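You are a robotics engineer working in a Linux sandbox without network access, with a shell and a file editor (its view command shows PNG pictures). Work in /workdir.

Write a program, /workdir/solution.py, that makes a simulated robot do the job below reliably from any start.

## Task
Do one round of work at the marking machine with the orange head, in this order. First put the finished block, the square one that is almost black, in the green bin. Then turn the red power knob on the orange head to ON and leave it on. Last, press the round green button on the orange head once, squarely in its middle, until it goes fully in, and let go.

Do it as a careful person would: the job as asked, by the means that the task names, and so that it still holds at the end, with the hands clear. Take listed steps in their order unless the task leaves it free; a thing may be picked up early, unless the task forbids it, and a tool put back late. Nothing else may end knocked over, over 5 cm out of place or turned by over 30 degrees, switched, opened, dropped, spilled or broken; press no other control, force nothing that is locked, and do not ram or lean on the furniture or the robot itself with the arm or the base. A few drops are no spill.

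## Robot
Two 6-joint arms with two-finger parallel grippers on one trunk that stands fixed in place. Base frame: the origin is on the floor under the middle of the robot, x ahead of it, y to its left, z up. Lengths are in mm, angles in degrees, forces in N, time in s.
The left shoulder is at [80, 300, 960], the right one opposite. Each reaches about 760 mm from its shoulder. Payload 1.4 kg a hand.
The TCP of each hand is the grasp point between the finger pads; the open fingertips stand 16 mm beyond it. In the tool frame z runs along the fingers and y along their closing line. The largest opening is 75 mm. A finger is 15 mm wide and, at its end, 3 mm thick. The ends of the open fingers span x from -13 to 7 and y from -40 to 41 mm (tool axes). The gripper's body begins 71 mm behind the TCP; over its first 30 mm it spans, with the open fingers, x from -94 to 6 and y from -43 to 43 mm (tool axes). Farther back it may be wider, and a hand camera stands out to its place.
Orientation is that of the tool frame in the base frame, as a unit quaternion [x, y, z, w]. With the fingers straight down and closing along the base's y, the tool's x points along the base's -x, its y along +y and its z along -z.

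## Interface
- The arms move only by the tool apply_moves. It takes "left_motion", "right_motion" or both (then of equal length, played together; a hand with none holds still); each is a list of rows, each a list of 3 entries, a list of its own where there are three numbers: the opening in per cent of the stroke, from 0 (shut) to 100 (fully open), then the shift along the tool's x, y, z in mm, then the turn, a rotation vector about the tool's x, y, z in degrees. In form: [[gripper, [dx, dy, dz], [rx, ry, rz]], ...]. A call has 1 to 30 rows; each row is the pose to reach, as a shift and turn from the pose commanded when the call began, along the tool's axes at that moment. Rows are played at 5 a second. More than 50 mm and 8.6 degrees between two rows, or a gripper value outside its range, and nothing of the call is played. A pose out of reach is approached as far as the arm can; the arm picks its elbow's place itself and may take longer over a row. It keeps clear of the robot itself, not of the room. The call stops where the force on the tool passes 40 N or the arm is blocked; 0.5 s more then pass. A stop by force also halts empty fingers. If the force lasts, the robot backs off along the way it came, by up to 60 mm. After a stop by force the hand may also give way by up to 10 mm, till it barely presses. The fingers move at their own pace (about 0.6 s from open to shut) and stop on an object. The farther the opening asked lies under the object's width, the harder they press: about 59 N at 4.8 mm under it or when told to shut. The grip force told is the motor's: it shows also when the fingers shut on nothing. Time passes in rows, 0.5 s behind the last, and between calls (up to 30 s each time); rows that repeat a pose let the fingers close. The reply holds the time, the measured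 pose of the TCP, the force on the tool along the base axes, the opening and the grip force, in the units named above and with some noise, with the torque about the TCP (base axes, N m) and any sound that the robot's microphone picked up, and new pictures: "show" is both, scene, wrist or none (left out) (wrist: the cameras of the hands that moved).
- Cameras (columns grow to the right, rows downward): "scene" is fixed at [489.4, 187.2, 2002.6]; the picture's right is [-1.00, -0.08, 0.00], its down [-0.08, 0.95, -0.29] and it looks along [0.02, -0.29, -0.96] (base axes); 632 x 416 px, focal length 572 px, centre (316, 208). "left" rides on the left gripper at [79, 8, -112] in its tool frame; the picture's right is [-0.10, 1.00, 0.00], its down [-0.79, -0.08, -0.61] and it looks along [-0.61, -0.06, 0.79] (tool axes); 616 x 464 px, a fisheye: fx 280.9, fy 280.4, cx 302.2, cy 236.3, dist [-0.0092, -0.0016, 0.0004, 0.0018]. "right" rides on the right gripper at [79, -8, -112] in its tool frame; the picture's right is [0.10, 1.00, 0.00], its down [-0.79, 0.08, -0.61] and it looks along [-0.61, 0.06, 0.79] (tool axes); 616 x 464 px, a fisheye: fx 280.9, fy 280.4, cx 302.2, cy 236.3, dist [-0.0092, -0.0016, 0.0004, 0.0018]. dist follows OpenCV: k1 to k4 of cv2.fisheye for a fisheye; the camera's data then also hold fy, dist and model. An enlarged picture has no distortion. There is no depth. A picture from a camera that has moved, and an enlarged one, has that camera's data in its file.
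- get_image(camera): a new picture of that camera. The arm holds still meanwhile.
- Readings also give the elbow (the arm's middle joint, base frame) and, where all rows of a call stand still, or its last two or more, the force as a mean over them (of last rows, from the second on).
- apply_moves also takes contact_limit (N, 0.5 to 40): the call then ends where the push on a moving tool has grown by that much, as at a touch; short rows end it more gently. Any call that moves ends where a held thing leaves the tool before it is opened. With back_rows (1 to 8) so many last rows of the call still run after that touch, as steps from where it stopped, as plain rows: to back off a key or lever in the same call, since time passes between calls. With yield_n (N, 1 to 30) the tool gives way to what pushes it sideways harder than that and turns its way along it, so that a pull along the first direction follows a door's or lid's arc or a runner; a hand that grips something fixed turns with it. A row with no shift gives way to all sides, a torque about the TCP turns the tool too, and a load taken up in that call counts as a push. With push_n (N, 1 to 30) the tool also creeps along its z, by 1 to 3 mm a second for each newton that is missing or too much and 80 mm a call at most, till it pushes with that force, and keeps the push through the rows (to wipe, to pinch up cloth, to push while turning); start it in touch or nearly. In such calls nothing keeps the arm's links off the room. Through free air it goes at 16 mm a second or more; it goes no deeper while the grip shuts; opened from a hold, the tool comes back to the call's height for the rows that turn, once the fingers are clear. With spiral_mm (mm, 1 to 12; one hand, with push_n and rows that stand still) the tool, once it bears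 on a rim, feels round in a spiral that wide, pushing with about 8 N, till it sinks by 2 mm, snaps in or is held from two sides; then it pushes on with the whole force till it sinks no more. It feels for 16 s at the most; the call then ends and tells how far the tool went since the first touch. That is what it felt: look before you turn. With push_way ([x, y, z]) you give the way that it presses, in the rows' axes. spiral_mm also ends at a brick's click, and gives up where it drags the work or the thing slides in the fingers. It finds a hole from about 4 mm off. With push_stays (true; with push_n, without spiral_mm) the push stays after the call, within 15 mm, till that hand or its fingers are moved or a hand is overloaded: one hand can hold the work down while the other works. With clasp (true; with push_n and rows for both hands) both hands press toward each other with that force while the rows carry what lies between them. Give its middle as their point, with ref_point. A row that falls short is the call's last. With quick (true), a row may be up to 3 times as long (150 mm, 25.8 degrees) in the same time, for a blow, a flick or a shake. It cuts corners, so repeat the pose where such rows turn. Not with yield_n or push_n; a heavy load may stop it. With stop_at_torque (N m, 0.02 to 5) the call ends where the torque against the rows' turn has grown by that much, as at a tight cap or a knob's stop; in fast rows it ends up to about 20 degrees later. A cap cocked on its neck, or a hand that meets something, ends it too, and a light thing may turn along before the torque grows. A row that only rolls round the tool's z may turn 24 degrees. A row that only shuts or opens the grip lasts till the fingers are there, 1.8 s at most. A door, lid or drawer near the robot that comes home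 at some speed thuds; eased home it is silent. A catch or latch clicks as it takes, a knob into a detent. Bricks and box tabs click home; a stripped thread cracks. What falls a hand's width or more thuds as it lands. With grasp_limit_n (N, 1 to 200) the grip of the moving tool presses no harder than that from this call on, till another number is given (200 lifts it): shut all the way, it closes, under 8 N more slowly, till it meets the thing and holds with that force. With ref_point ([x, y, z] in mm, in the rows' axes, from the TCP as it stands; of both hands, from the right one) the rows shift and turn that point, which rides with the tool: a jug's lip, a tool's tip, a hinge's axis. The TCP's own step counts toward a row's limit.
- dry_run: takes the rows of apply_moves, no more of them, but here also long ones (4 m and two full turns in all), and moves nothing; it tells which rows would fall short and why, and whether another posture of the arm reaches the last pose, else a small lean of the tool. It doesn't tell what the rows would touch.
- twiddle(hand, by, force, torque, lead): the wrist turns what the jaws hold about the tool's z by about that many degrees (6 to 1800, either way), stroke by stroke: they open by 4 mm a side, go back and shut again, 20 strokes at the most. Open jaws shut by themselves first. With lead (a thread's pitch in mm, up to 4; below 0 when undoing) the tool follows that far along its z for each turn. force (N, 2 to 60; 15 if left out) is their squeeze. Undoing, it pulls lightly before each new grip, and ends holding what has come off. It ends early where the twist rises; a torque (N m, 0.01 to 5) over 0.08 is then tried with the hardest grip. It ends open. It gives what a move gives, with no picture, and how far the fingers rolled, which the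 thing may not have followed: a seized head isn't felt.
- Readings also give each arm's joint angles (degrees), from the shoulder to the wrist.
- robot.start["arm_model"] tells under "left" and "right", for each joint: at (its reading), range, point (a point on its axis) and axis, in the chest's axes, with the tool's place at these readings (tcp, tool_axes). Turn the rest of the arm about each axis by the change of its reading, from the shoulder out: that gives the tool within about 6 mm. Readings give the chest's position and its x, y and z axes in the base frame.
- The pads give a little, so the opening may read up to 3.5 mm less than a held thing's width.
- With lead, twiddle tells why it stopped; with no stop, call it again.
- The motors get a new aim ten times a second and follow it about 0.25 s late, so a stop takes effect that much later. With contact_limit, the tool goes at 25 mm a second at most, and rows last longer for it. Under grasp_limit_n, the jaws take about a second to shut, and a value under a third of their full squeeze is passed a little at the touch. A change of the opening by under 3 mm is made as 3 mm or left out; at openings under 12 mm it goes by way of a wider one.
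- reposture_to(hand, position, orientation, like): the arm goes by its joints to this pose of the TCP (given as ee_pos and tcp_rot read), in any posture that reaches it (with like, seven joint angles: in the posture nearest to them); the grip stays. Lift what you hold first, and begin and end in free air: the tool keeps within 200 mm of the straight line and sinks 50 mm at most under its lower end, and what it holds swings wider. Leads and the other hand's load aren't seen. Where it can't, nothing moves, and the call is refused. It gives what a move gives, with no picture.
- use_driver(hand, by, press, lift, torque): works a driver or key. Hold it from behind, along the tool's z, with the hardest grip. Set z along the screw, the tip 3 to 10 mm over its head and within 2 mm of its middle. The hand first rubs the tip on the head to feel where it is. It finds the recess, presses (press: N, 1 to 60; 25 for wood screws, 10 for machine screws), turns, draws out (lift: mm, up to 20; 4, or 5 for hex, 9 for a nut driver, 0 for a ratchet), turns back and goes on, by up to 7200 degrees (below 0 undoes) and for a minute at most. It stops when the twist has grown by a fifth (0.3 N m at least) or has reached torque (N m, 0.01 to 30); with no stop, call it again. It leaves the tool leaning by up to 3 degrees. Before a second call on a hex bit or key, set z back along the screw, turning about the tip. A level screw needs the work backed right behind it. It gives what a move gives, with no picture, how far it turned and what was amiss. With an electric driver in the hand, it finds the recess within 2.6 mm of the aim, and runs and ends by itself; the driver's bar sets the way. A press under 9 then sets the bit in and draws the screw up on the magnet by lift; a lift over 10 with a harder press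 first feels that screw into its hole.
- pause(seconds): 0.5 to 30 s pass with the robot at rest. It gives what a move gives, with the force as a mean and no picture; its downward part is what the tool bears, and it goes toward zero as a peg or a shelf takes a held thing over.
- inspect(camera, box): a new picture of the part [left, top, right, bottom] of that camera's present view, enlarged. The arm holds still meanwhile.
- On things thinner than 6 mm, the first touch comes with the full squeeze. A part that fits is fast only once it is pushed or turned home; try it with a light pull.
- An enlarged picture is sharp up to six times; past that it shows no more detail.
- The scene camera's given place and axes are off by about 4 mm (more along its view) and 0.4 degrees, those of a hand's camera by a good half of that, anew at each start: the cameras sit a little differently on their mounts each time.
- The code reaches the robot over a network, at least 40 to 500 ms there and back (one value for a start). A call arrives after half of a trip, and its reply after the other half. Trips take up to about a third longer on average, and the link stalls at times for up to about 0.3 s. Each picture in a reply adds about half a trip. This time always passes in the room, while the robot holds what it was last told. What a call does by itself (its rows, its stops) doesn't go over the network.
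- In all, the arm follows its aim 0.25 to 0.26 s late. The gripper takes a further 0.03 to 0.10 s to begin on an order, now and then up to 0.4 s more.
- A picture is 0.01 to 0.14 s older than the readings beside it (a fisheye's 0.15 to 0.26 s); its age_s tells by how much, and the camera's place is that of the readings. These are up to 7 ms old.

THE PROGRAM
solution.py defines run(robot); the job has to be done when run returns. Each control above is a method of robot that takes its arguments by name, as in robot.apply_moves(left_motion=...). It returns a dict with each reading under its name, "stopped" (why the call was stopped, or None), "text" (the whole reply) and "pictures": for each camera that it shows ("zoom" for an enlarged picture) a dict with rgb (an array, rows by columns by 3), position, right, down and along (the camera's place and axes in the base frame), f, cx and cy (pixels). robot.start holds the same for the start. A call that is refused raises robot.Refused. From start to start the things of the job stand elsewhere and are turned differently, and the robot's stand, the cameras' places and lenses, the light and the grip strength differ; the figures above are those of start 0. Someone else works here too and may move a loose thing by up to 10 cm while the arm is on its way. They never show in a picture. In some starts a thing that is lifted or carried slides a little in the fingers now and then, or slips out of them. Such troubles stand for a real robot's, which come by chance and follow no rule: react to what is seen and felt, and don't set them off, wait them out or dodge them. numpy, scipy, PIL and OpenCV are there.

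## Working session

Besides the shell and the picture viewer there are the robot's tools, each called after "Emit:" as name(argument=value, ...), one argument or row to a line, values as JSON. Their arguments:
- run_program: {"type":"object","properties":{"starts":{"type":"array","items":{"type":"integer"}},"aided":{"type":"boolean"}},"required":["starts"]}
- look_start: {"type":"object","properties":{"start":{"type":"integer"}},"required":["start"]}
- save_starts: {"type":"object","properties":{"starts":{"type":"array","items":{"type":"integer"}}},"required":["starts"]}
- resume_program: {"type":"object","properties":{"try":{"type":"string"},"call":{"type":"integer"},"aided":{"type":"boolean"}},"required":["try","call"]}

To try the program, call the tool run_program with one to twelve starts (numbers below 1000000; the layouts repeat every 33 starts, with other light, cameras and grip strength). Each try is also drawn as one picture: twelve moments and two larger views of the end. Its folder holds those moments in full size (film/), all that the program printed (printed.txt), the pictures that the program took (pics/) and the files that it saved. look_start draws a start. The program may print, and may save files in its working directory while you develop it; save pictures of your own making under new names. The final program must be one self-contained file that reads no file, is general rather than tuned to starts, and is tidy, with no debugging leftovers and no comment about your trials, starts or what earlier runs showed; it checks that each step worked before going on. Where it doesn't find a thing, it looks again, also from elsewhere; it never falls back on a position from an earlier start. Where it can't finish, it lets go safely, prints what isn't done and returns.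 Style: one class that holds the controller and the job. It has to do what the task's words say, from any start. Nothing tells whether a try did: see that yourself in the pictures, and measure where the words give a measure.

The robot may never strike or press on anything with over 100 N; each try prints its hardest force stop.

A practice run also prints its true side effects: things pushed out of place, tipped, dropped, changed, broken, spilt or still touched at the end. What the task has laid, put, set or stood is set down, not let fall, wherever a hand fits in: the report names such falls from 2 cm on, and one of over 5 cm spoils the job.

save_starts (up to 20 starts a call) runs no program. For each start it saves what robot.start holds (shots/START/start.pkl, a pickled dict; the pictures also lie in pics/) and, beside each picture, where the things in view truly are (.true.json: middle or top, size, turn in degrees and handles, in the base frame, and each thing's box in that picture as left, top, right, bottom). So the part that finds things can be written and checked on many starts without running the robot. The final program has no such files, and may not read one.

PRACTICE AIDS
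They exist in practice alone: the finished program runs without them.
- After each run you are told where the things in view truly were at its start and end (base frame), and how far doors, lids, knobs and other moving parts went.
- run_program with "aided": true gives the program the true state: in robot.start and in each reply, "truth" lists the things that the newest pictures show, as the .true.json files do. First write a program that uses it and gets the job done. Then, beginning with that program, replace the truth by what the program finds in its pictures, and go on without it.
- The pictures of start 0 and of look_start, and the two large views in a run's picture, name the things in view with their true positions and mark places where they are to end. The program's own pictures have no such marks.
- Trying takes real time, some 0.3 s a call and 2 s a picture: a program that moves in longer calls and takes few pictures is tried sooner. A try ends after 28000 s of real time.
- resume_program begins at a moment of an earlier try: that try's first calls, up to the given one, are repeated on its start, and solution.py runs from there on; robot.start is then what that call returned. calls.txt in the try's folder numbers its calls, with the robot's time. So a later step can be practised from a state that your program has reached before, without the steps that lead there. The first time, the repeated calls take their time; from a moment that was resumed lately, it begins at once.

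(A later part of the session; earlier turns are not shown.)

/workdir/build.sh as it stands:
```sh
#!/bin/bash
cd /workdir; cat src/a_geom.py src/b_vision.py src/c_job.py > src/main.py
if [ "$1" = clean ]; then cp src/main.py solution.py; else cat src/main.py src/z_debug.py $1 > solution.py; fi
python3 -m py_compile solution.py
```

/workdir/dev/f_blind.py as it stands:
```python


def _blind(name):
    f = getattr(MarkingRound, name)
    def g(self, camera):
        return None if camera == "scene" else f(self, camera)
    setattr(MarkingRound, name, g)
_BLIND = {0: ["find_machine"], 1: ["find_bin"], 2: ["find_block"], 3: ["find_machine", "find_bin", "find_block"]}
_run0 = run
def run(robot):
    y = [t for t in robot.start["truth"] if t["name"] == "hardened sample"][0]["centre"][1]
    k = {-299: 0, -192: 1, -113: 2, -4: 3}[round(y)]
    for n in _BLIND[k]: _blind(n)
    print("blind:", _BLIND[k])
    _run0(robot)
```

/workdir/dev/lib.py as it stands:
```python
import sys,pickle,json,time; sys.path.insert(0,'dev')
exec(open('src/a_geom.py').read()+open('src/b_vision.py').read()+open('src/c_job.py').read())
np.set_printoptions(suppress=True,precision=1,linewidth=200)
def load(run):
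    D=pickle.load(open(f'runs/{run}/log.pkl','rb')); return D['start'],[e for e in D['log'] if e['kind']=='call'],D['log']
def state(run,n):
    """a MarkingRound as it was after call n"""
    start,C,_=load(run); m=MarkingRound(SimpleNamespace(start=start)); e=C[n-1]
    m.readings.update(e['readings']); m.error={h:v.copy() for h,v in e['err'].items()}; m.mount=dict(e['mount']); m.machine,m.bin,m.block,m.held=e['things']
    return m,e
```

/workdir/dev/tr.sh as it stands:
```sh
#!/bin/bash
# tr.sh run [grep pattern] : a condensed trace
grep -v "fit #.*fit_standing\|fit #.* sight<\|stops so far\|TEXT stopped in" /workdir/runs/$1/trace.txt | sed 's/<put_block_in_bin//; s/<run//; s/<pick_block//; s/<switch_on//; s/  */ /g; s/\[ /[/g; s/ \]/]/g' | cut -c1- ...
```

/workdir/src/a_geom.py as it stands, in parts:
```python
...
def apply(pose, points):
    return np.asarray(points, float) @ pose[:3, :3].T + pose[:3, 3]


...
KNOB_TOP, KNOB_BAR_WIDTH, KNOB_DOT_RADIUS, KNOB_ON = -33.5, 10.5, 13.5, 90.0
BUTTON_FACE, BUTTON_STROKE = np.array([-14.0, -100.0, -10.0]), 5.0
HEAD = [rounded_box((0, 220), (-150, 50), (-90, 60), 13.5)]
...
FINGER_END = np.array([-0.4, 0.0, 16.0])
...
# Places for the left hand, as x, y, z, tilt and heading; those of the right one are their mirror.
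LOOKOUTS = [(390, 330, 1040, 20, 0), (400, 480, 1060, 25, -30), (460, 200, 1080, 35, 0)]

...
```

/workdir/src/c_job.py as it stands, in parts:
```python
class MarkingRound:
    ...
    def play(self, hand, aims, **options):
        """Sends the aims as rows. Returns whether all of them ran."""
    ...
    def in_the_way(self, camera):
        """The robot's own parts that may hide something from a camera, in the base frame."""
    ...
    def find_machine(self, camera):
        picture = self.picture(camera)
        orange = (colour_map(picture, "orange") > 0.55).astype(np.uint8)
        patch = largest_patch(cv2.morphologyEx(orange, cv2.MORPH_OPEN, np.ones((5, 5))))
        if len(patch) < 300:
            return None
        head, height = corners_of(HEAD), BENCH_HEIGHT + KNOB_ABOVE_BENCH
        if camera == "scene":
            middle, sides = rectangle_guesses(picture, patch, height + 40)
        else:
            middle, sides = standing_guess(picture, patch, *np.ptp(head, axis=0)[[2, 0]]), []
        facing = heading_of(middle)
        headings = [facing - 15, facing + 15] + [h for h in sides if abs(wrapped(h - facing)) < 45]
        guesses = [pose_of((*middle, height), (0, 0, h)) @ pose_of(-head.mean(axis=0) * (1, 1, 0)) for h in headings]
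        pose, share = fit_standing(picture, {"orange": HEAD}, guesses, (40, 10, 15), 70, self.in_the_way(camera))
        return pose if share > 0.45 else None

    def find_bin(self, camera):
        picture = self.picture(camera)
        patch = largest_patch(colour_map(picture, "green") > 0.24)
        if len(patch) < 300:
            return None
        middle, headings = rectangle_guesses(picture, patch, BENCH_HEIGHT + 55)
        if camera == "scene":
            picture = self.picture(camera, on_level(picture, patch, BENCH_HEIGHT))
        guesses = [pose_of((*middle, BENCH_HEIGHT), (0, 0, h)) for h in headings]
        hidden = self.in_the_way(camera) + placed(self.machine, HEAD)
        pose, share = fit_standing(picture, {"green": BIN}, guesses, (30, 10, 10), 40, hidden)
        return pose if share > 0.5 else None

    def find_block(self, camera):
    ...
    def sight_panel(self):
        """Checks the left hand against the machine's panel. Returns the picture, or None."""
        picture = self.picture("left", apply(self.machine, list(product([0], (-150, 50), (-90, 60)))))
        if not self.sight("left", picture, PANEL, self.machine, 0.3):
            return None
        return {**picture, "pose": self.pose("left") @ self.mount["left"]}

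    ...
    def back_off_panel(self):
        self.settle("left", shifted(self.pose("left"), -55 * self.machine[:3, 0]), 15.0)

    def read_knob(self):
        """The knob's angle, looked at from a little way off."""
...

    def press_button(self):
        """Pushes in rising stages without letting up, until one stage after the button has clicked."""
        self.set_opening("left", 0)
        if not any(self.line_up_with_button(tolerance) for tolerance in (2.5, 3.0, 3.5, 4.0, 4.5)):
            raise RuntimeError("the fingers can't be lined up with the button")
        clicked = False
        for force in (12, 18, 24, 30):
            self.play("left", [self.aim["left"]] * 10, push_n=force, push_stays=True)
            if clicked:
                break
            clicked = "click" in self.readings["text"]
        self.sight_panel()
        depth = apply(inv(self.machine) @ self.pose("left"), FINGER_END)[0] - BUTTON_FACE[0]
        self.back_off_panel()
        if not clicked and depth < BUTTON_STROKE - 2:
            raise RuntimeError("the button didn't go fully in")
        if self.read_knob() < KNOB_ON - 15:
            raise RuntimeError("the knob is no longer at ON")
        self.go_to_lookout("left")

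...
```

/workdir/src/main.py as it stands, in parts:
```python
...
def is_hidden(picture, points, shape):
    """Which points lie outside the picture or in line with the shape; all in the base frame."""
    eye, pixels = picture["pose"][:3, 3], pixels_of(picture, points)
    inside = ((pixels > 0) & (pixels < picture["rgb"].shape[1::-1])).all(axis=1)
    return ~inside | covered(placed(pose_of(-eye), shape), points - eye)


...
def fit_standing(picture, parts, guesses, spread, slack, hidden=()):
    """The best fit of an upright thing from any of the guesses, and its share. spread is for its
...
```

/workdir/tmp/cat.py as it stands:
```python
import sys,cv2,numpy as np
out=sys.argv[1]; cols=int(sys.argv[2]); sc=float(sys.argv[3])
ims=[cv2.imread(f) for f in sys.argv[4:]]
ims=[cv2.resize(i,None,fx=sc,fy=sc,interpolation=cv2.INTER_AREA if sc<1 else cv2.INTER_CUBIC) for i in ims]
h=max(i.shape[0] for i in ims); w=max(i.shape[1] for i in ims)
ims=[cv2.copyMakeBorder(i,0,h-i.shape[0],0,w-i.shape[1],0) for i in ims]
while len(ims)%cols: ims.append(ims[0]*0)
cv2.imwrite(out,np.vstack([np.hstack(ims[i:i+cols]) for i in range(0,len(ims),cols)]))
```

```bash
cd /workdir && python3 dev/rep.py 016 | sed 's/  */ /g'; dev/tr.sh 016_start66 | grep -n -B8 -A8 STOP | cut -c1-200; dev/tr.sh 016_start66 | head -12 | cut -c1-200;  dev/tr.sh 016_start69 | grep -E "find_machine|sight_panel|read_knob" | cut -c1-200;  dev/tr.sh 016_start69 | tail -22 | cut -c1-200
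```

```text
016_start66 t179 appr 1 low ['4'] knob ['-1.91', '85.93', '86.52'] F30 inbin T pre[-4.7 -0.1 0.6] in[ 4.2 1.2 -0.5] tilt4.8 stages2 pressmoves14
 M:96 mnt:84,96 B:68,69 K:85,97 sB:64,83,89 sK:89,92,92 held:97,99 sP:58,65,66
016_start67 t194 appr 1 low ['1'] knob ['0.99', '87.05', '86.92'] F27 inbin T pre[-4. -0.7 -0.6] in[ 4.5 -0.2 -2. ] tilt3.4 stages2 pressmoves13
 M:82 mnt:70,81 B:55,69 K:93,95 sB:76,82,90 sK:89,90,91 held:99,100 sP:67,69,71
016_start68 t237 appr 2 low ['0'] knob ['0.85', '86.05', '85.74'] F27 inbin FT pre[-4.3 -0.1 1.1] in[ 4.6 0.8 -0.4] tilt3.7 stages2 pressmoves14
 M:84 mnt:84,90 B:89,90,91 sB:54,76,79 K:87,98,98 sK:48,93,94 held:95,95 sP:52,55,62
016_start69 t174 appr 1 low ['4'] knob ['-26.93'] F19 inbin T 
 M:100 mnt:77,91 B:8,8,18 sB:78,83,83 K:90,88 sK:80,86,89 held:98,100 sP:27,28,38
78-#91 t147.7 line_up_with_button<press_button l to [633.5 21.2 1073.8] miss [0.6 0.6 -0.2 0.4 -0.2 0.1] lead [2.9 -0.2 -2.9] F [-5. 4. -1.] g 0.0
79- sight 0.58 error [13.8 19.7 -2. 2.4 -1.1 -8.] at [633.9 14.7 1072.3]
80-#94 t152.3 line_up_with_button<press_button l to [643.4 19.8 1073.8] miss [-0. 0.5 1. 0.1 -0.2 -0.2] lead [2.8 -0.7 -4.] F [-5. 3. -1.] g 0.0
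81-#95 t153.4 line_up_with_button<press_button l to [650.3 18.8 1073.8] miss [-0.1 0.3 0.2 0.1 -0. 0.] lead [2.9 -0.9 -4.2] F [-9. 5. -2.] g 0.0
82- sight 0.67 error [14.9 16.2 -2.1 2.3 -1.3 -7.6] at [651.4 15.6 1074.3]
83-#98 t158.0 line_up_with_button<press_button l to [656.3 17.9 1073.8] miss [-0.7 -0.6 -0.5 0.1 -0.2 0.5] lead [3.6 -0.4 -4.] F [-6. 4. -1.] g 0.0
84-#99 t159.1 line_up_with_button<press_button l to [661.2 17.2 1073.8] miss [-0.7 0. 0.6 -0. 0.3 -0.] lead [4.2 -0.5 -4.7] F [-5. 4. -1.] g 0.0
85- TEXT heard: click
86: STOP stopped (left hand): the force on the tool passed its limit at 40 N (the readings are from after the stop); the commanded pose is now the measured one
87- TEXT stopped (left hand): the force on the tool passed its limit at 40 N (the readings are from after the stop); the commanded pose is now the measured one
88- sight 0.65 error [14.8 13.5 -2.4 2.4 -1.1 -7.7] at [664.6 14.7 1073.7]
89- TEXT heard: click
90-#104 t168.8 back_off_panel<press_button l to [610.1 22.4 1073.7] miss [7.6 -6.1 -2.8 -0.5 -0.2 -0.9] lead [-7.5 5.4 -1.4] F [6. -3. 2.] g 0.0
91-#105 t171.1 travel<read_knob<press_button l to [596.3 107.3 1118.8] miss [-3.5 -5.5 9.3 -0.3 -0.3 0.1] lead [-4.1 10.9 -10.6] F [3. -3. 2.] g 0.0
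92- sight 0.84 error [27.9 23.6 0.2 2.4 -0.8 -7.6] at [605.9 112. 1130.6]
93- knob_angle 86.52
94-#108 t177.8 travel<go_to_lookout<press_button l to [390. 330. 1040.] miss [-18. -11.6 30.2 -1. -1.5 6.5] lead [13.9 22.4 -40.7] F [-3. -0. -4.] g 0.0
#1 t2.2 travel<go_to_lookout<look_for l to [396.2 299. 984.9] miss [-2.1 -0.2 -6.2 0. 0.9 -0.1] lead [2.1 0.2 6.2] F [-0. 0. -2.] g 75.0
#2 t4.2 travel<go_to_lookout<look_for l to [390. 330. 1040.] miss [2.7 -1. 5.8 0.3 -0.3 0.3] lead [-0.6 1.2 0.4] F [2. -0. 1.] g 75.0
 find_machine [709. 111.4 1084.2] h-8.1
#5 t9.8 travel<go_to_lookout r to [397.5 -301.9 984.3] miss [-1.8 0.5 -5. 0. 0.6 0.] lead [1.8 -0.3 5.] F [-5. 0. -3.] g 75.0
#6 t11.7 travel<go_to_lookout r to [390. -330. 1040.] miss [0.6 0.8 3.2 -0.2 -0. 0.1] lead [1.2 -1.1 1.8] F [6. 1. 4.] g 75.0
 fit #8 check_mount dark 0.84 [-2.6 -1.1 2. 0. 0. 0.]
 find_bin [774.5 -216.7 850.8] h0.1
 fit_block [567. -295. 868.6] h6.8 0.85
 darkness 0.29
 find_block [567. -295. 868.6] h6.8
 plan_grip [565. -295.2 875.6] tilt 35 h7 open 75.0 score 12.5
#13 t19.3 travel<reach_for_block r to [536.6 -298.7 966.5] miss [-1.4 -1.3 5.6 0.2 -0.4 -0.4] lead [2.6 0.4 -3.7] F [-6. -1. -2.] g 75.0
 find_machine [706.7 156.8 1115.8] h-5.3
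#83 t133.3 travel<read_knob l to [594.3 147.2 1150.4] miss [-3.4 -0.8 -1.9 0.4 0.5 -0.2] lead [2.4 0.2 2.5] F [-4. 2. -2.] g 75.0
#86 t138.0 travel<read_knob l to [562.3 180.3 1175.4] miss [4.8 -1.1 2. -0.1 -1. 0.1] lead [-2.4 1.4 0.2] F [4. -2. 1.] g 75.0
#89 t143.1 travel<read_knob l to [536.8 122.4 1115.4] miss [-2.3 2.1 2.2 0. 0. -0.2] lead [-0.1 -0.8 -2.] F [0. 0. 2.] g 75.0
#97 t156.4 travel<read_knob l to [594.3 147.2 1150.4] miss [-1.8 0.4 6. -1.2 -1.3 -0.4] lead [1. -1. -1.5] F [-4. 2. -2.] g 46.0
#100 t161.0 travel<read_knob l to [562.3 180.3 1175.4] miss [3.3 -3.1 -1. 0.1 0.3 0.3] lead [-2.3 2.2 -0.7] F [4. -2. 2.] g 46.0
#103 t165.9 travel<read_knob l to [536.8 122.4 1115.4] miss [-0.3 1.3 -1. 0.6 0.5 -0.1] lead [-1.9 0.8 0.3] F [3. -1. 2.] g 46.0
#77 t123.9 travel<go_to_lookout<look_for r to [460. -200. 1080.] miss [-1.6 0.4 1.7 0.4 -0. 0.9] lead [2.6 -0.7 0.1] F [-2. -1. -0.] g 74.8
 find_bin [787.7 -134.5 841.8] h-3.0
 sees_block_in_bin True
 fit #82 check_mount dark 0.77 [-2.3 -1. -0.1 0. 0. 0.]
#83 t133.3 travel<read_knob l to [594.3 147.2 1150.4] miss [-3.4 -0.8 -1.9 0.4 0.5 -0.2] lead [2.4 0.2 2.5] F [-4. 2. -2.] g 75.0
 sight 0.00 error [0. 0. 0. 0. 0. 0.] at [590.9 146.3 1148.8]
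#86 t138.0 travel<read_knob l to [562.3 180.3 1175.4] miss [4.8 -1.1 2. -0.1 -1. 0.1] lead [-2.4 1.4 0.2] F [4. -2. 1.] g 75.0
 sight 0.00 error [0. 0. 0. 0. 0. 0.] at [567.1 179.3 1177.3]
#89 t143.1 travel<read_knob l to [536.8 122.4 1115.4] miss [-2.3 2.1 2.2 0. 0. -0.2] lead [-0.1 -0.8 -2.] F [0. 0. 2.] g 75.0
 sight 0.38 error [25.4 -25.6 -7.9 -0.9 -2. -3.8] at [559.9 98.8 1109.5]
 knob_angle -26.93
#93 t149.9 reach_for_knob<turn_knob l to [632.5 163.5 1115.4] miss [-2.7 -1.7 1.5 0.3 -0.7 0.1] lead [3. 1. -3.2] F [-8. 1. -2.] g 46.0
 sight 0.00 error [25.4 -25.6 -7.9 -0.9 -2. -3.8] at [629.8 161.8 1117.]
#96 t154.6 back_off_panel<turn_knob l to [575.1 166.9 1117.] miss [3.8 1.6 -7.8 0.4 1.7 -0.2] lead [-0.8 -0.6 4.5] F [4. 0. 2.] g 46.0
#97 t156.4 travel<read_knob l to [594.3 147.2 1150.4] miss [-1.8 0.4 6. -1.2 -1.3 -0.4] lead [1. -1. -1.5] F [-4. 2. -2.] g 46.0
 sight 0.00 error [25.4 -25.6 -7.9 -0.9 -2. -3.8] at [592.5 147.5 1156.6]
#100 t161.0 travel<read_knob l to [562.3 180.3 1175.4] miss [3.3 -3.1 -1. 0.1 0.3 0.3] lead [-2.3 2.2 -0.7] F [4. -2. 2.] g 46.0
 sight 0.00 error [25.4 -25.6 -7.9 -0.9 -2. -3.8] at [565.5 177.3 1174.3]
#103 t165.9 travel<read_knob l to [536.8 122.4 1115.4] miss [-0.3 1.3 -1. 0.6 0.5 -0.1] lead [-1.9 0.8 0.3] F [3. -1. 2.] g 46.0
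 sight 0.00 error [25.4 -25.6 -7.9 -0.9 -2. -3.8] at [536.4 123.6 1114.2]
#107 t172.3 let_go<run l to [456.8 131.2 1114.9] miss [0.5 -0.3 3.1 -0.4 -0.8 -0.2] lead [-2.4 1.2 -2.5] F [3. -2. 1.] g 60.9
#108 t174.3 let_go<run r to [413.1 -200.2 1147.4] miss [5. 0.1 -5.1 -0.1 0.6 0.1] lead [-3.1 -1.5 5.] F [-0. -0. -2.] g 74.8
```

```bash
cd /workdir && cat > dev/t_pf.py <<'EOF'
exec(open('dev/lib.py').read())
import glob,os
for r in sorted(r for a in sys.argv[1:] for r in glob.glob('runs/'+a+'*') if os.path.exists(r+'/log.pkl')):
    start,C,L=load(r[5:]); push=[i for i,e in enumerate(C) if 'push_n' in e['args']]
    if not push: continue
    p0=np.array(C[push[0]-1]['readings']['left_ee_pos'])
    print(r[5:], 'F0',C[push[0]-1]['readings']['left_force'][0], ' | '.join('%d: F%s d%s %s%s'%(C[i]['args'].get('push_n',0),np.round(C[i]['reply']['left_force']),np.array(C[i]['reply']['left_ee_pos'])-p0,'click' if 'click' in C[i]['reply']['text'] else '','STOP' if C[i]['reply']['stopped'] else '') for i in push+[push[-1]+1] if 'left_force' in C[i]['reply']))
EOF
python3 dev/t_pf.py 011 013 015 016 | sed 's/  */ /g'; python3 - <<'EOF'
exec(open('/workdir/dev/lib.py').read())
start,C,L=load('016_start66')
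for e in C:
    if 'push_n' in e['args']: print([l for l in e['reply']['text'].split('\n') if not l.startswith(('right','chest'))])
EOF
```

```text
011_start10 F0 0.4 12: F[-20. 8. -0.] d[ 9.1 -1. -2.2] click | 18: F[-28. 10. -0.] d[10. -1.5 -1. ] 
011_start11 F0 -5.2 12: F[-19. 8. -1.] d[ 8.6 -0.5 -1.3] click | 18: F[-26. 10. 0.] d[ 9.9 -0.4 -1.6] 
011_start12 F0 -5.4 12: F[-17. 4. 1.] d[ 7.9 0.1 -0.2] click | 18: F[-28. 6. 0.] d[ 8.6 0.2 -0.5] 
011_start7 F0 -4.8 12: F[-21. 6. -0.] d[ 7.5 -0.3 0.1] click | 18: F[-30. 7. -0.] d[ 8. -0.1 0.4] 
011_start8 F0 4.4 12: F[-20. 6. -1.] d[8.4 0.8 6.8] click | 18: F[-25. 6. 0.] d[9.4 0.8 6.8] 
011_start9 F0 2.0 12: F[-17. 5. -0.] d[7.4 0.2 8.1] click | 18: F[-29. 8. 1.] d[8.5 0.6 8. ] 
013_start13 F0 -6.6 12: F[-22. 7. -1.] d[ 6.8 -0.2 -0.8] click | 18: F[-19. 3. 3.] d[ 7.6 -0.1 -0.8] 
013_start14 F0 -5.2 12: F[-17. 6. 1.] d[ 7.6 -0.3 -0.2] click | 18: F[-25. 7. 2.] d[ 8.4 0. -0.7] 
013_start15 F0 -6.5 12: F[-22. 8. -1.] d[ 8.2 -0.3 1.2] click | 18: F[-30. 9. 1.] d[ 8.9 -0.4 1.6] 
013_start17 F0 -5.0 12: F[-19. 7. -1.] d[ 9.1 0. -0.1] click | 18: F[-22. 4. 1.] d[10.4 0. -0.1] 
013_start19 F0 -8.2 12: F[-19. 8. -1.] d[ 7.1 -0.6 -0.2] click | 18: F[-25. 7. 1.] d[ 8.8 -0.5 -0.6] 
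013_start33 F0 -5.8 12: F[-20. 7. -2.] d[ 7.7 -0.6 0.3] click | 18: F[-27. 9. 0.] d[ 8.4 -0.4 0.5] 
015_start13 F0 -4.1 12: F[-21. 7. -0.] d[ 8.1 -0.1 0.6] click | 18: F[-22. 5. 2.] d[ 9.1 -0.1 0.3] | 0: F[-26. 5. 2.] d[ 9.4 -0.1 0. ] 
015_start19 F0 -6.0 12: F[-19. 7. -1.] d[ 7.5 -0.8 0.2] click | 18: F[-26. 8. 1.] d[ 8.7 -0.7 0.2] | 0: F[-19. 3. 4.] d[ 9.1 -0.7 0.4] 
015_start46 F0 -4.3 12: F[-19. 7. 0.] d[ 7.9 -0.1 0.1] click | 18: F[-24. 6. 0.] d[ 8.8 0. -0.4] | 0: F[-17. 1. 4.] d[ 9.1 -0.1 -0.2] 
015_start7 F0 -4.6 12: F[-22. 6. -0.] d[ 6.8 -0.7 0.3] click | 18: F[-26. 6. -0.] d[ 7.2 -0.7 0.5] | 0: F[-27. 6. 0.] d[ 7.3 -0.7 0.5] 
016_start66 F0 -5.1 12: F[-20. 8. -1.] d[ 8.3 -0.9 0.1] click | 18: F[-29. 8. 0.] d[ 8.9 -0.9 -0.2] | 0: F[-5. 1. 1.] d[ 4.2 0.2 -0.5] STOP
016_start67 F0 -6.6 12: F[-17. 6. 0.] d[ 7.8 -0.2 -0.5] click | 18: F[-26. 8. 0.] d[ 8.5 -0.1 -0.7] | 0: F[-22. 5. 2.] d[ 8.7 -0.3 -0.6] 
016_start68 F0 -6.2 12: F[-18. 4. -1.] d[ 8. 0.1 -0.1] click | 18: F[-26. 7. 0.] d[ 9. 0.3 -0.6] | 0: F[-23. 6. 2.] d[ 9.3 0.2 -0.5] 
['t: 161.9', 'left_ee_pos: [653.9, 0.1, 1076.7]', 'left_tcp_rot: [-0.015, 0.727, 0.001, 0.687]', 'left_force: [-19.8, 8.4, -1.1]', 'left_mean force: [-19.45, 9.08, -1.8]', 'left_still pressing with: 12', 'left_ft_torque: [-0.16, -0.24, -0.01]', 'left_finger_gap: 0.0', 'left_grip_force: 45.5', 'left_joint angles: [35.1, 43.1, 0.0, 64.7, -13.8, 126.3, 3.4]', 'left_elbow: [224.0, 184.9, 1152.9]', "left joints allow a turn about the tool's z of: [120.0, -110.0]", 'heard: click']
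['t: 164.6', 'left_ee_pos: [654.5, 0.1, 1076.4]', 'left_tcp_rot: [-0.014, 0.735, 0.02, 0.678]', 'left_force: [-28.6, 8.4, 0.5]', 'left_mean force: [-28.74, 10.98, -1.48]', 'left_still pressing with: 18', 'left_ft_torque: [-0.27, -0.31, 0.06]', 'left_finger_gap: 0.0', 'left_grip_force: 45.4', 'left_joint angles: [35.5, 44.6, 0.0, 60.8, -9.6, 128.2, 3.0]', 'left_elbow: [227.1, 181.0, 1148.1]', "left joints allow a turn about the tool's z of: [120.0, -110.0]"]
```

```bash
cd /workdir && cat dev/show.py; dev/tr.sh 016_start69 | head -5 | cut -c1-200;  grep "fit #4" runs/016_start69/trace.txt runs/016_start66/trace.txt; python3 dev/show.py 016_start69 tmp/a.png 1 1 4;  python3 dev/show.py 016_start66 tmp/b.png 1 1 4; python3 tmp/cat.py tmp/c.png 2 1 tmp/a.png tmp/b.png
```

```text
"""show.py run out cols scale n1 n2 ... : the pictures of those calls with the fitted outlines"""
import sys,pickle,cv2,numpy as np
run,out,cols,sc=sys.argv[1],sys.argv[2],int(sys.argv[3]),float(sys.argv[4]); want=[int(a) for a in sys.argv[5:]]
L=pickle.load(open(f'runs/{run}/log.pkl','rb'))['log']; calls=[e for e in L if e['kind']=='call']; ims=[]
for n in want:
    ps=calls[n-1]['reply']['pictures']
    if not ps: continue
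    im=list(ps.values())[0]['rgb'][:,:,::-1].copy(); best={}
    for e in L:
        if e['kind']=='fit' and e['n']==n:
            k=e['who'].split('<')[0]+e['who'].split('<')[1]+e['parts'][0]
            if k not in best or e['share']>=best[k]['share']: best[k]=e
    txt=f'#{n}'
    for j,e in enumerate(best.values()):
        txt+=f" {e['parts'][0]} {e['share']:.2f}"
        for pts in e['pts']:
            for u,v in pts: cv2.circle(im,(int(u*8),int(v*8)),5,[(255,0,255),(255,255,0),(0,255,255)][j%3],-1,cv2.LINE_AA,3)
    im=cv2.resize(im,None,fx=sc,fy=sc,interpolation=cv2.INTER_AREA if sc<1 else cv2.INTER_CUBIC)
    cv2.putText(im,txt,(4,14),0,0.45,(0,0,0),3); cv2.putText(im,txt,(4,14),0,0.45,(255,255,255),1); ims.append(im)
h=max(i.shape[0] for i in ims); w=max(i.shape[1] for i in ims)
ims=[cv2.copyMakeBorder(i,0,h-i.shape[0],0,w-i.shape[1],0) for i in ims]
while len(ims)%cols: ims.append(ims[0]*0)
cv2.imwrite(out,np.vstack([np.hstack(ims[i:i+cols]) for i in range(0,len(ims),cols)]))
#1 t2.2 travel<go_to_lookout<look_for l to [399.3 301.4 986.2] miss [0.6 0. -4.1 -0. 0.5 0.1] lead [-0.6 -0. 4.1] F [-2. -0. -2.] g 75.0
#2 t4.0 travel<go_to_lookout<look_for l to [390. 330. 1040.] miss [1.2 0.3 2.8 0.2 0.2 0.3] lead [-1.8 -0.3 1.3] F [3. 0. 2.] g 75.0
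 find_machine [706.7 156.8 1115.8] h-5.3
#5 t9.2 travel<go_to_lookout r to [397.1 -299. 984.2] miss [-1.4 0.2 -5. -0. 0.8 0.] lead [1.4 -0.3 5.] F [-1. -0. -2.] g 75.0
#6 t11.0 travel<go_to_lookout r to [390. -330. 1040.] miss [1.2 0.4 3.2 -0.2 -0. -0.2] lead [0.2 -0.7 1.8] F [2. 1. 2.] g 75.0
runs/016_start69/trace.txt:   fit #4 fit_standing<find_machine<g orange 1.00 [ 0.1 65.2 25.8  0.5 -2.   8.5]
runs/016_start69/trace.txt:   fit #4 fit_standing<find_machine<g orange 0.95 [ 3.3 73.2 22.5 -1.3 -3.6  6.3]
runs/016_start69/trace.txt:   fit #40 sight<sight_block<reach_for_block dark 0.80 [-0.6  0.8 -0.   0.  -0.   0.2]
runs/016_start66/trace.txt:   fit #4 fit_standing<find_machine<g orange 0.96 [-16.   73.8  -5.8  -0.6   2.1  10. ]
runs/016_start66/trace.txt:   fit #4 fit_standing<find_machine<g orange 0.89 [-21.6 123.3  -6.6  -1.6   1.3  -4.2]
runs/016_start66/trace.txt:   fit #41 sight_held_block<sight_bin<carry_to_bin dark 0.99 [ 0.2  0.  -0.   0.1 -0.2 -0.2]
runs/016_start66/trace.txt:   fit #41 sight<sight_bin<carry_to_bin green 0.83 [ 1.3  2.4  0.5 -0.1  0.3 -0.1]
```

View /workdir/tmp/c.png

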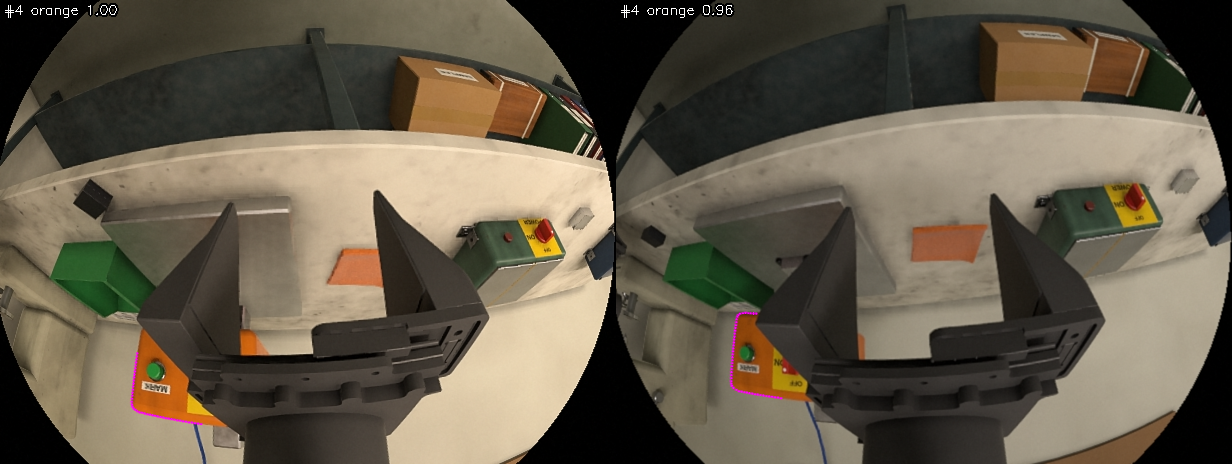

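```bash
cd /workdir && python3 - <<'EOF'
p='src/c_job.py'; s=open(p).read()
old='''        pose, share = fit_standing(picture, {"orange": HEAD}, guesses, (40, 10, 15), 70, self.in_the_way(camera))
        return pose if share > 0.45 else None
'''
new='''        hidden = self.in_the_way(camera)
        pose, share = fit_standing(picture, {"orange": HEAD}, guesses, (40, 10, 15), 70, hidden)
        return pose if share > 0.45 and is_hidden(picture, apply(pose, head), hidden).mean() < 0.3 else None
'''
assert old in s; s=s.replace(old,new)
old=s[s.index('        clicked = False\n        for force'):s.index('        if self.read_knob() < KNOB_ON - 15')]
new='''        clicked = False
        for force in (12, 18, 24, 30):
            last = not self.play("left", [self.aim["left"]] * 10, push_n=force, push_stays=True) or clicked
            clicked = clicked or "click" in self.readings["text"]
            if last:
                break
        fully_in = clicked or self.depth_of_press() > BUTTON_STROKE - 2
        self.back_off_panel()
        if not fully_in:
            raise RuntimeError("the button didn't go fully in")
'''
s=s.replace(old,new)
s=s.replace('''    def press_button(self):
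''','''    def depth_of_press(self):
        """How far the fingers' end is seen to be beyond the button's face at rest."""
        self.sight_panel()
        return apply(inv(self.machine) @ self.pose("left"), FINGER_END)[0] - BUTTON_FACE[0]

    def press_button(self):
''')
open(p,'w').write(s)
p='src/a_geom.py'; s=open(p).read()
s=s.replace("(460, 200, 1080, 35, 0)]","(460, 200, 1080, 35, 0), (480, 160, 1100, 80, 0)]")
open(p,'w').write(s)
EOF
./build.sh dev/f_blind.py
```

```text
(no output)
```

Emit:
run_program(
  starts=[66,69],
  aided=true,
)

```text
start 66: the program ran to its end; ended at 270 s after 165 calls; force stops 1, the hardest at 40 N; side effects: none; picture: runs/017_start66/film.png
truly, at the start (base frame, mm): hardened sample middle [573.0, -299.0, 862.0], turned -173.0 degrees; pass bin top [780.0, -220.0, 852.0], turned 90.0 degrees; dot-peen marker power switch middle [656.0, 100.0, 1090.0], turned to 0.0 degrees (shut 0.0, open 90.0); dot-peen marker mark button middle [662.0, 0.0, 1080.0], slid to -0.0 (shut 0.0, open 5.0); annealed sample middle [740.0, -360.0, 862.0], turned 90.0 degrees; pass bin middle [780.0, -220.0, 895.0], turned 90.0 degrees; anvil wipe middle [780.0, 350.0, 853.0], its own corners [[839.0, 268.0, 851.0], [841.0, 274.0, 853.0], [838.0, 275.0, 854.0], [833.0, 272.0, 856.0]], 27% lying open; dot-peen marker stylus carriage middle [710.0, 50.0, 969.0], slid to 0.0 (shut -16.0, open 16.0); aluminium block middle [730.0, 50.0, 892.0], turned 90.0 degrees; demagnetiser power switch middle [616.0, 690.0, 898.0], turned to 0.0 degrees (shut 0.0, open 90.0)
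truly, at the end (base frame, mm): hardened sample middle [740.0, -230.0, 865.0], turned -180.0 degrees; pass bin top [780.0, -220.0, 852.0], turned 90.0 degrees; dot-peen marker power switch middle [656.0, 100.0, 1090.0], turned to 90.0 degrees (shut 0.0, open 90.0); dot-peen marker mark button middle [662.0, 0.0, 1080.0], slid to -0.0 (shut 0.0, open 5.0); annealed sample middle [740.0, -360.0, 862.0], turned 90.0 degrees; pass bin middle [780.0, -220.0, 895.0], turned 90.0 degrees; anvil wipe middle [780.0, 350.0, 853.0], its own corners [[839.0, 268.0, 851.0], [841.0, 274.0, 853.0], [838.0, 275.0, 854.0], [833.0, 272.0, 856.0]], 27% lying open; dot-peen marker stylus carriage middle [710.0, 50.0, 969.0], slid to 0.4 (shut -16.0, open 16.0); dot-peen marker pin middle [710.0, 50.0, 921.0], slid to 0.5 (shut 0.0, open 7.0)
truly, parts that move: dot-peen marker power switch turns from 0 (shut) to 90 (open) degrees: 0 at the start, 0 to 90 on the way, 90 at the end; dot-peen marker mark button slides from 0 (shut) to 5 (open) mm: -0 at the start, -0 to 5 on the way, -0 at the end; dot-peen marker stylus carriage slides from -16 (shut) to 16 (open) mm: 0 at the start, -6.1 to 9.5 on the way, 0.4 at the end; demagnetiser power switch turns from 0 (shut) to 90 (open) degrees: 0 at the start, 0 to 0 on the way, 0 at the end; hardness tester anvil slides from 0 (shut) to 28 (open) mm: 0 at the start, 0 to 0 on the way, 0 at the end; dot-peen marker pin slides from 0 (shut) to 7 (open) mm: 0 at the start, 0 to 6.1 on the way, 0.5 at the end; hardness tester load lever turns from 0 (shut) to 70 (open) degrees: 0 at the start, 0 to 0 on the way, 0 at the end
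blind: ['find_machine']
Done: put the block in the bin.
Done: turn the power knob to ON.
Done: press the button.

start 69: the program ran to its end; ended at 218 s after 132 calls; force stops 0; side effects: none; picture: runs/017_start69/film.png
truly, at the start (base frame, mm): hardened sample middle [520.0, -4.0, 862.0], turned -153.0 degrees; pass bin top [780.0, -120.0, 852.0], turned 90.0 degrees; dot-peen marker power switch middle [656.0, 200.0, 1090.0], turned to 0.0 degrees (shut 0.0, open 90.0); dot-peen marker mark button middle [662.0, 100.0, 1080.0], slid to -0.0 (shut 0.0, open 5.0); annealed sample middle [740.0, -260.0, 862.0], turned 90.0 degrees; dot-peen marker stylus carriage middle [710.0, 150.0, 969.0], slid to 0.0 (shut -16.0, open 16.0); aluminium block middle [730.0, 150.0, 892.0], turned 90.0 degrees; pass bin middle [780.0, -120.0, 895.0], turned 90.0 degrees; anvil wipe middle [780.0, 450.0, 853.0], its own corners [[839.0, 368.0, 851.0], [841.0, 374.0, 853.0], [838.0, 375.0, 854.0], [833.0, 372.0, 856.0]], 27% lying open; hardness tester anvil middle [730.0, -550.0, 987.0], slid to 0.0 (shut 0.0, open 28.0)
truly, at the end (base frame, mm): hardened sample middle [736.0, -132.0, 865.0], turned -178.0 degrees; pass bin top [780.0, -120.0, 852.0], turned 90.0 degrees; dot-peen marker power switch middle [656.0, 200.0, 1090.0], turned to 90.0 degrees (shut 0.0, open 90.0); dot-peen marker mark button middle [662.0, 100.0, 1080.0], slid to -0.0 (shut 0.0, open 5.0); hardness tester anvil middle [730.0, -550.0, 987.0], slid to 0.0 (shut 0.0, open 28.0); dot-peen marker stylus carriage middle [710.0, 150.0, 969.0], slid to 0.4 (shut -16.0, open 16.0); dot-peen marker pin middle [710.0, 150.0, 921.0], slid to 0.5 (shut 0.0, open 7.0);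 aluminium block middle [730.0, 150.0, 892.0], turned 90.0 degrees; hardness tester anvil handwheel middle [760.0, -689.0, 924.0], turned to 0.0 degrees (shut 0.0, open 720.0)
truly, parts that move: dot-peen marker power switch turns from 0 (shut) to 90 (open) degrees: 0 at the start, 0 to 90 on the way, 90 at the end; dot-peen marker mark button slides from 0 (shut) to 5 (open) mm: -0 at the start, -0 to 5 on the way, -0 at the end; dot-peen marker stylus carriage slides from -16 (shut) to 16 (open) mm: 0 at the start, -6.8 to 9.2 on the way, 0.4 at the end; hardness tester anvil slides from 0 (shut) to 28 (open) mm: 0 at the start, 0 to 0 on the way, 0 at the end; demagnetiser power switch turns from 0 (shut) to 90 (open) degrees: 0 at the start, 0 to 0 on the way, 0 at the end; hardness tester anvil handwheel turns from 0 (shut) to 720 (open) degrees: 0 at the start, 0 to 0 on the way, 0 at the end; dot-peen marker pin slides from 0 (shut) to 7 (open) mm: 0 at the start, 0 to 0.5 on the way, 0.5 at the end; hardness tester load lever turns from 0 (shut) to 70 (open) degrees: 0 at the start, 0 to 0 on the way, 0 at the end
blind: ['find_machine', 'find_bin', 'find_block']
Done: put the block in the bin.
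Done: turn the power knob to ON.
Done: press the button.
```

```bash
cd /workdir && python3 dev/rep.py 017 | sed 's/  */ /g'; python3 dev/t_pf.py 017 | sed 's/  */ /g'; dev/tr.sh 017_start66 | grep -E "find_machine"; dev/tr.sh 017_start69 | grep -E "find_machine"; dev/tr.sh 017_start66 | grep -n -B8 -A8 STOP | cut -c1-200;  dev/tr.sh 017_start66 | grep -E "find_block|PART|plan_grip|sight 0.00|line_up" | cut -c1-170
```

```text
017_start66 t270 appr 3 low ['118', '0'] knob ['2.90', '86.03', '86.38'] F29 inbin FFT pre[-3.9 -0.7 0.7] in[ 0.7 1.1 -1. ] tilt6.4 stages2 pressmoves14
 M:85,92,94 mnt:84,94 B:68,68,68 K:88,98,83,96 sB:59,68,76 sK:27,85,91 held:97,98 sP:65,65,73
017_start69 t218 appr 1 low ['2'] knob ['0.48', '86.97', '87.53'] F23 inbin T pre[-3.5 -0.5 -0.9] in[ 5.5 0.2 -2.3] tilt3.8 stages2 pressmoves14
 M:80,88,95 mnt:77,90 B:6,10,18 sB:80,81,89 K:93,90 sK:84,91,92 held:96,96 sP:69,71,72
017_start66 F0 -6.3 12: F[-26. 11. -2.] d[ 8.4 -0.3 -0.5] click | 18: F[-5. 2. -0.] d[ 4.7 0.5 -0.6] STOP | 0: F[ 6. -3. 1.] d[-41.8 -0.2 -7.1] 
017_start69 F0 -9.2 12: F[-22. 6. -1.] d[ 8.2 -0.1 -0.4] click | 18: F[-22. 5. 2.] d[ 9. 0. -0.4] | 0: F[ 7. -3. -0.] d[-24.5 1.5 -8.7] 
 find_machine None
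 find_machine None
 find_machine None
 find_machine [680.4 97.9 1082.4] h0.2
 find_machine None
 find_machine None
 find_machine None
 find_machine [665.1 191.4 1116.] h-1.9
27- sight 0.91 error [-10.4 0.5 -0.5 1.6 1.2 -1.5] at [552. -297.9 913.6]
28-#34 t56.0 reach_for_block r to [556.5 -297.7 895.4] miss [-0.2 -0. -0.3 -0.1 0.3 0.2] lead [-1.1 0.2 -6.9] F [-4. -1. 1.] g 75.0
29- sight 0.94 error [-10.3 0.5 -0.4 1.7 1.2 -1.6] at [556.3 -297.8 895.1]
30-#37 t60.5 reach_for_block r to [564.2 -296.8 870.8] miss [0.1 -0.6 -0.2 -0. 0.3 0.1] lead [-1.1 1. -6.6] F [-3. -0. 1.] g 75.0
31- sight 0.93 error [-9.8 0.4 -0.5 1.5 1.2 -1.6] at [564.7 -297.4 870.5]
32-#41 t66.8 pick_block r to [565.2 -297.4 905.7] miss [-14.9 -0.1 -31.3 0.1 4.6 0.2] lead [13.4 1. 24.6] F [-3. -1. -7.] g 49.8
33-#42 t68.4 pick_block r to [565.2 -297.4 905.7] miss [-5.3 -0.9 -13.6 -0.5 2.7 -0.2] lead [18.7 1.9 38.2] F [0. -1. -6.] g 49.8
34- plan_way_in [725.8 -226.9 878.] tilt 50 h0 S 512 lowest 0 centre fall 6 room 7 held [3.1 0. 6.2] 0.6s
35: STOP stopped in row 6 (right hand): the held thing left the tool; the commanded pose is now the measured one
36-#43 t71.2 carry<carry_to_bin r to [559.9 -298.3 1003.] miss [17.9 0. -10.6 -0.2 -5.9 -0.2] lead [0. 0. 0.] F [0. 0. 0.] g 0.0
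37- PART at [579.2 -298.3 985.5] lowest 118 gap 0.0
38-#44 t73.6 travel<go_to_lookout r to [390. -330. 1040.] miss [3.8 2. -3.4 0.2 -0.3 0.6] lead [-3.8 -2. 3.4] F [5. 0. 1.] g 0.0
39- find_bin [774.5 -216.8 850.8] h0.1
40- sees_block_in_bin False
41- fit_block [577.7 -285.8 862.4] h38.2 0.83
42- darkness 0.28
43- find_block [577.7 -285.8 862.4] h38.2
--
128-#150 t242.0 line_up_with_button<press_button l to [618.8 -2.3 1072.] miss [0.4 0.1 -0.2 0.3 0.2 0.3] lead [3.4 2.9 0.8] F [-6. 4. 0.] g 0.0
129- sight 0.66 error [0.1 -4.1 -3.4 2.4 -0.8 0.4] at [620. -3. 1071.5]
130-#153 t246.5 line_up_with_button<press_button l to [628.8 -2.3 1072.] miss [0.2 0.9 0.8 -0.1 -0.2 0.3] lead [3.1 1.9 -0.2] F [-6. 2. -1.] g 0.0
131-#154 t247.7 line_up_with_button<press_button l to [635.8 -2.3 1072.] miss [-0.7 -0.5 -0. -0.1 0. -0.2] lead [3.8 2.4 -0.1] F [-6. 3. -0.] g 0.0
132- sight 0.66 error [1.2 -4.2 -3.6 2.4 -0.9 0.8] at [636.3 -2.7 1071.9]
133-#157 t252.2 line_up_with_button<press_button l to [641.8 -2.2 1072.] miss [-0.4 -0.1 -0. 0.1 -0.1 -0.2] lead [4.1 2.4 -0.2] F [-6. 4. -1.] g 0.0
134-#158 t253.3 line_up_with_button<press_button l to [646.8 -2.2 1072.] miss [0.1 -0.7 0.7 -0. -0.1 -0.1] lead [4. 3.1 -0.9] F [-6. 4. -1.] g 0.0
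135- TEXT heard: click
136: STOP stopped in row 10 (left hand): the force on the tool passed its limit at 40 N (the readings are from after the stop); the commanded pose is now the measured one
137-#161 t260.8 back_off_panel<press_button l to [596.6 -2.7 1072.1] miss [8.5 -0.5 -6.5 -0.4 -0. -1.1] lead [-8.5 0.5 6.5] F [6. -3. 1.] g 0.0
138-#162 t263.1 travel<read_knob<press_button l to [569.5 77.5 1117.] miss [-0.8 2.2 -0.7 -0.1 0.1 0.2] lead [-7.7 -1.7 7.2] F [5. -3. 2.] g 0.0
139- sight 0.84 error [0.1 -4.9 -1.5 2.4 -0.6 0.9] at [567.4 78.8 1118.8]
140- knob_angle 86.38
141-#165 t269.7 travel<go_to_lookout<press_button l to [390. 330. 1040.] miss [2.2 0.5 -3.7 0.4 -0.7 -0.8] lead [-9.8 -2. 10.5] F [-4. -1. -3.] g 0.0
 find_block [567.1 -295. 868.6] h7.0
 plan_grip [565.2 -295.3 875.6] tilt 35 h7 open 75.0 score 12.5
 sight 0.00 error [-10.8 0.8 0.6 1.2 1.5 -1.8] at [519.7 -301.4 971.7]
 plan_grip [564.2 -296.8 870.8] tilt 35 h7 open 75.0 score 12.5
 PART at [579.2 -298.3 985.5] lowest 118 gap 0.0
 find_block [577.7 -285.8 862.4] h38.2
 plan_grip [576.1 -287. 869.4] tilt 40 h38 open 66 score 10.2
 plan_grip [575.6 -288.4 869.5] tilt 40 h38 open 66 score 10.2
 sight 0.00 error [-11.7 2. -1. 1.9 1.3 -1.3] at [555.8 -306. 944.1]
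 find_block [575.3 -203.3 857.4] h40.7
 plan_grip [573.8 -204.6 864.4] tilt 40 h41 open 66 score 10.4
 sight 0.00 error [-10.4 -0.2 1.3 1. 2.2 -1.9] at [548.4 -232.5 959.7]
 plan_grip [568.3 -210.3 871.6] tilt 35 h41 open 66 score 10.5
 PART at [740.7 -226.2 872.3] lowest 0 gap 49.8
#145 t234.8 travel<line_up_with_button<press_button l to [570.8 -2.5 1072.] miss [-2.8 4.1 4. -0.2 0.4 -0.] lead [0.1 -0.5 2.7] F [-4. 4. -0.] g 0.0
#146 t236.1 line_up_with_button<press_button l to [590.8 -2.5 1072.] miss [-3.2 -2.9 -0. -0.2 -0.5 0.2] lead [3.3 2.4 2.7] F [-7. 6. -2.] g 0.0
#149 t240.8 line_up_with_button<press_button l to [605.8 -2.4 1072.] miss [-0.7 -0.8 1.6 -0.1 -0.6 -0.3] lead [3.7 3. 0.6] F [-5. 4. -1.] g 0.0
#150 t242.0 line_up_with_button<press_button l to [618.8 -2.3 1072.] miss [0.4 0.1 -0.2 0.3 0.2 0.3] lead [3.4 2.9 0.8] F [-6. 4. 0.] g 0.0
#153 t246.5 line_up_with_button<press_button l to [628.8 -2.3 1072.] miss [0.2 0.9 0.8 -0.1 -0.2 0.3] lead [3.1 1.9 -0.2] F [-6. 2. -1.] g 0.0
#154 t247.7 line_up_with_button<press_button l to [635.8 -2.3 1072.] miss [-0.7 -0.5 -0. -0.1 0. -0.2] lead [3.8 2.4 -0.1] F [-6. 3. -0.] g 0.0
#157 t252.2 line_up_with_button<press_button l to [641.8 -2.2 1072.] miss [-0.4 -0.1 -0. 0.1 -0.1 -0.2] lead [4.1 2.4 -0.2] F [-6. 4. -1.] g 0.0
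#158 t253.3 line_up_with_button<press_button l to [646.8 -2.2 1072.] miss [0.1 -0.7 0.7 -0. -0.1 -0.1] lead [4. 3.1 -0.9] F [-6. 4. -1.] g 0.0
```

```bash
cd /workdir && sed -i 's/for force in (12, 18, 24, 30):/for force in (12, 15, 20, 25, 30):/' src/c_job.py && ./build.sh && grep -n "for force" solution.py
```

```text
974:        for force in (12, 15, 20, 25, 30):
```

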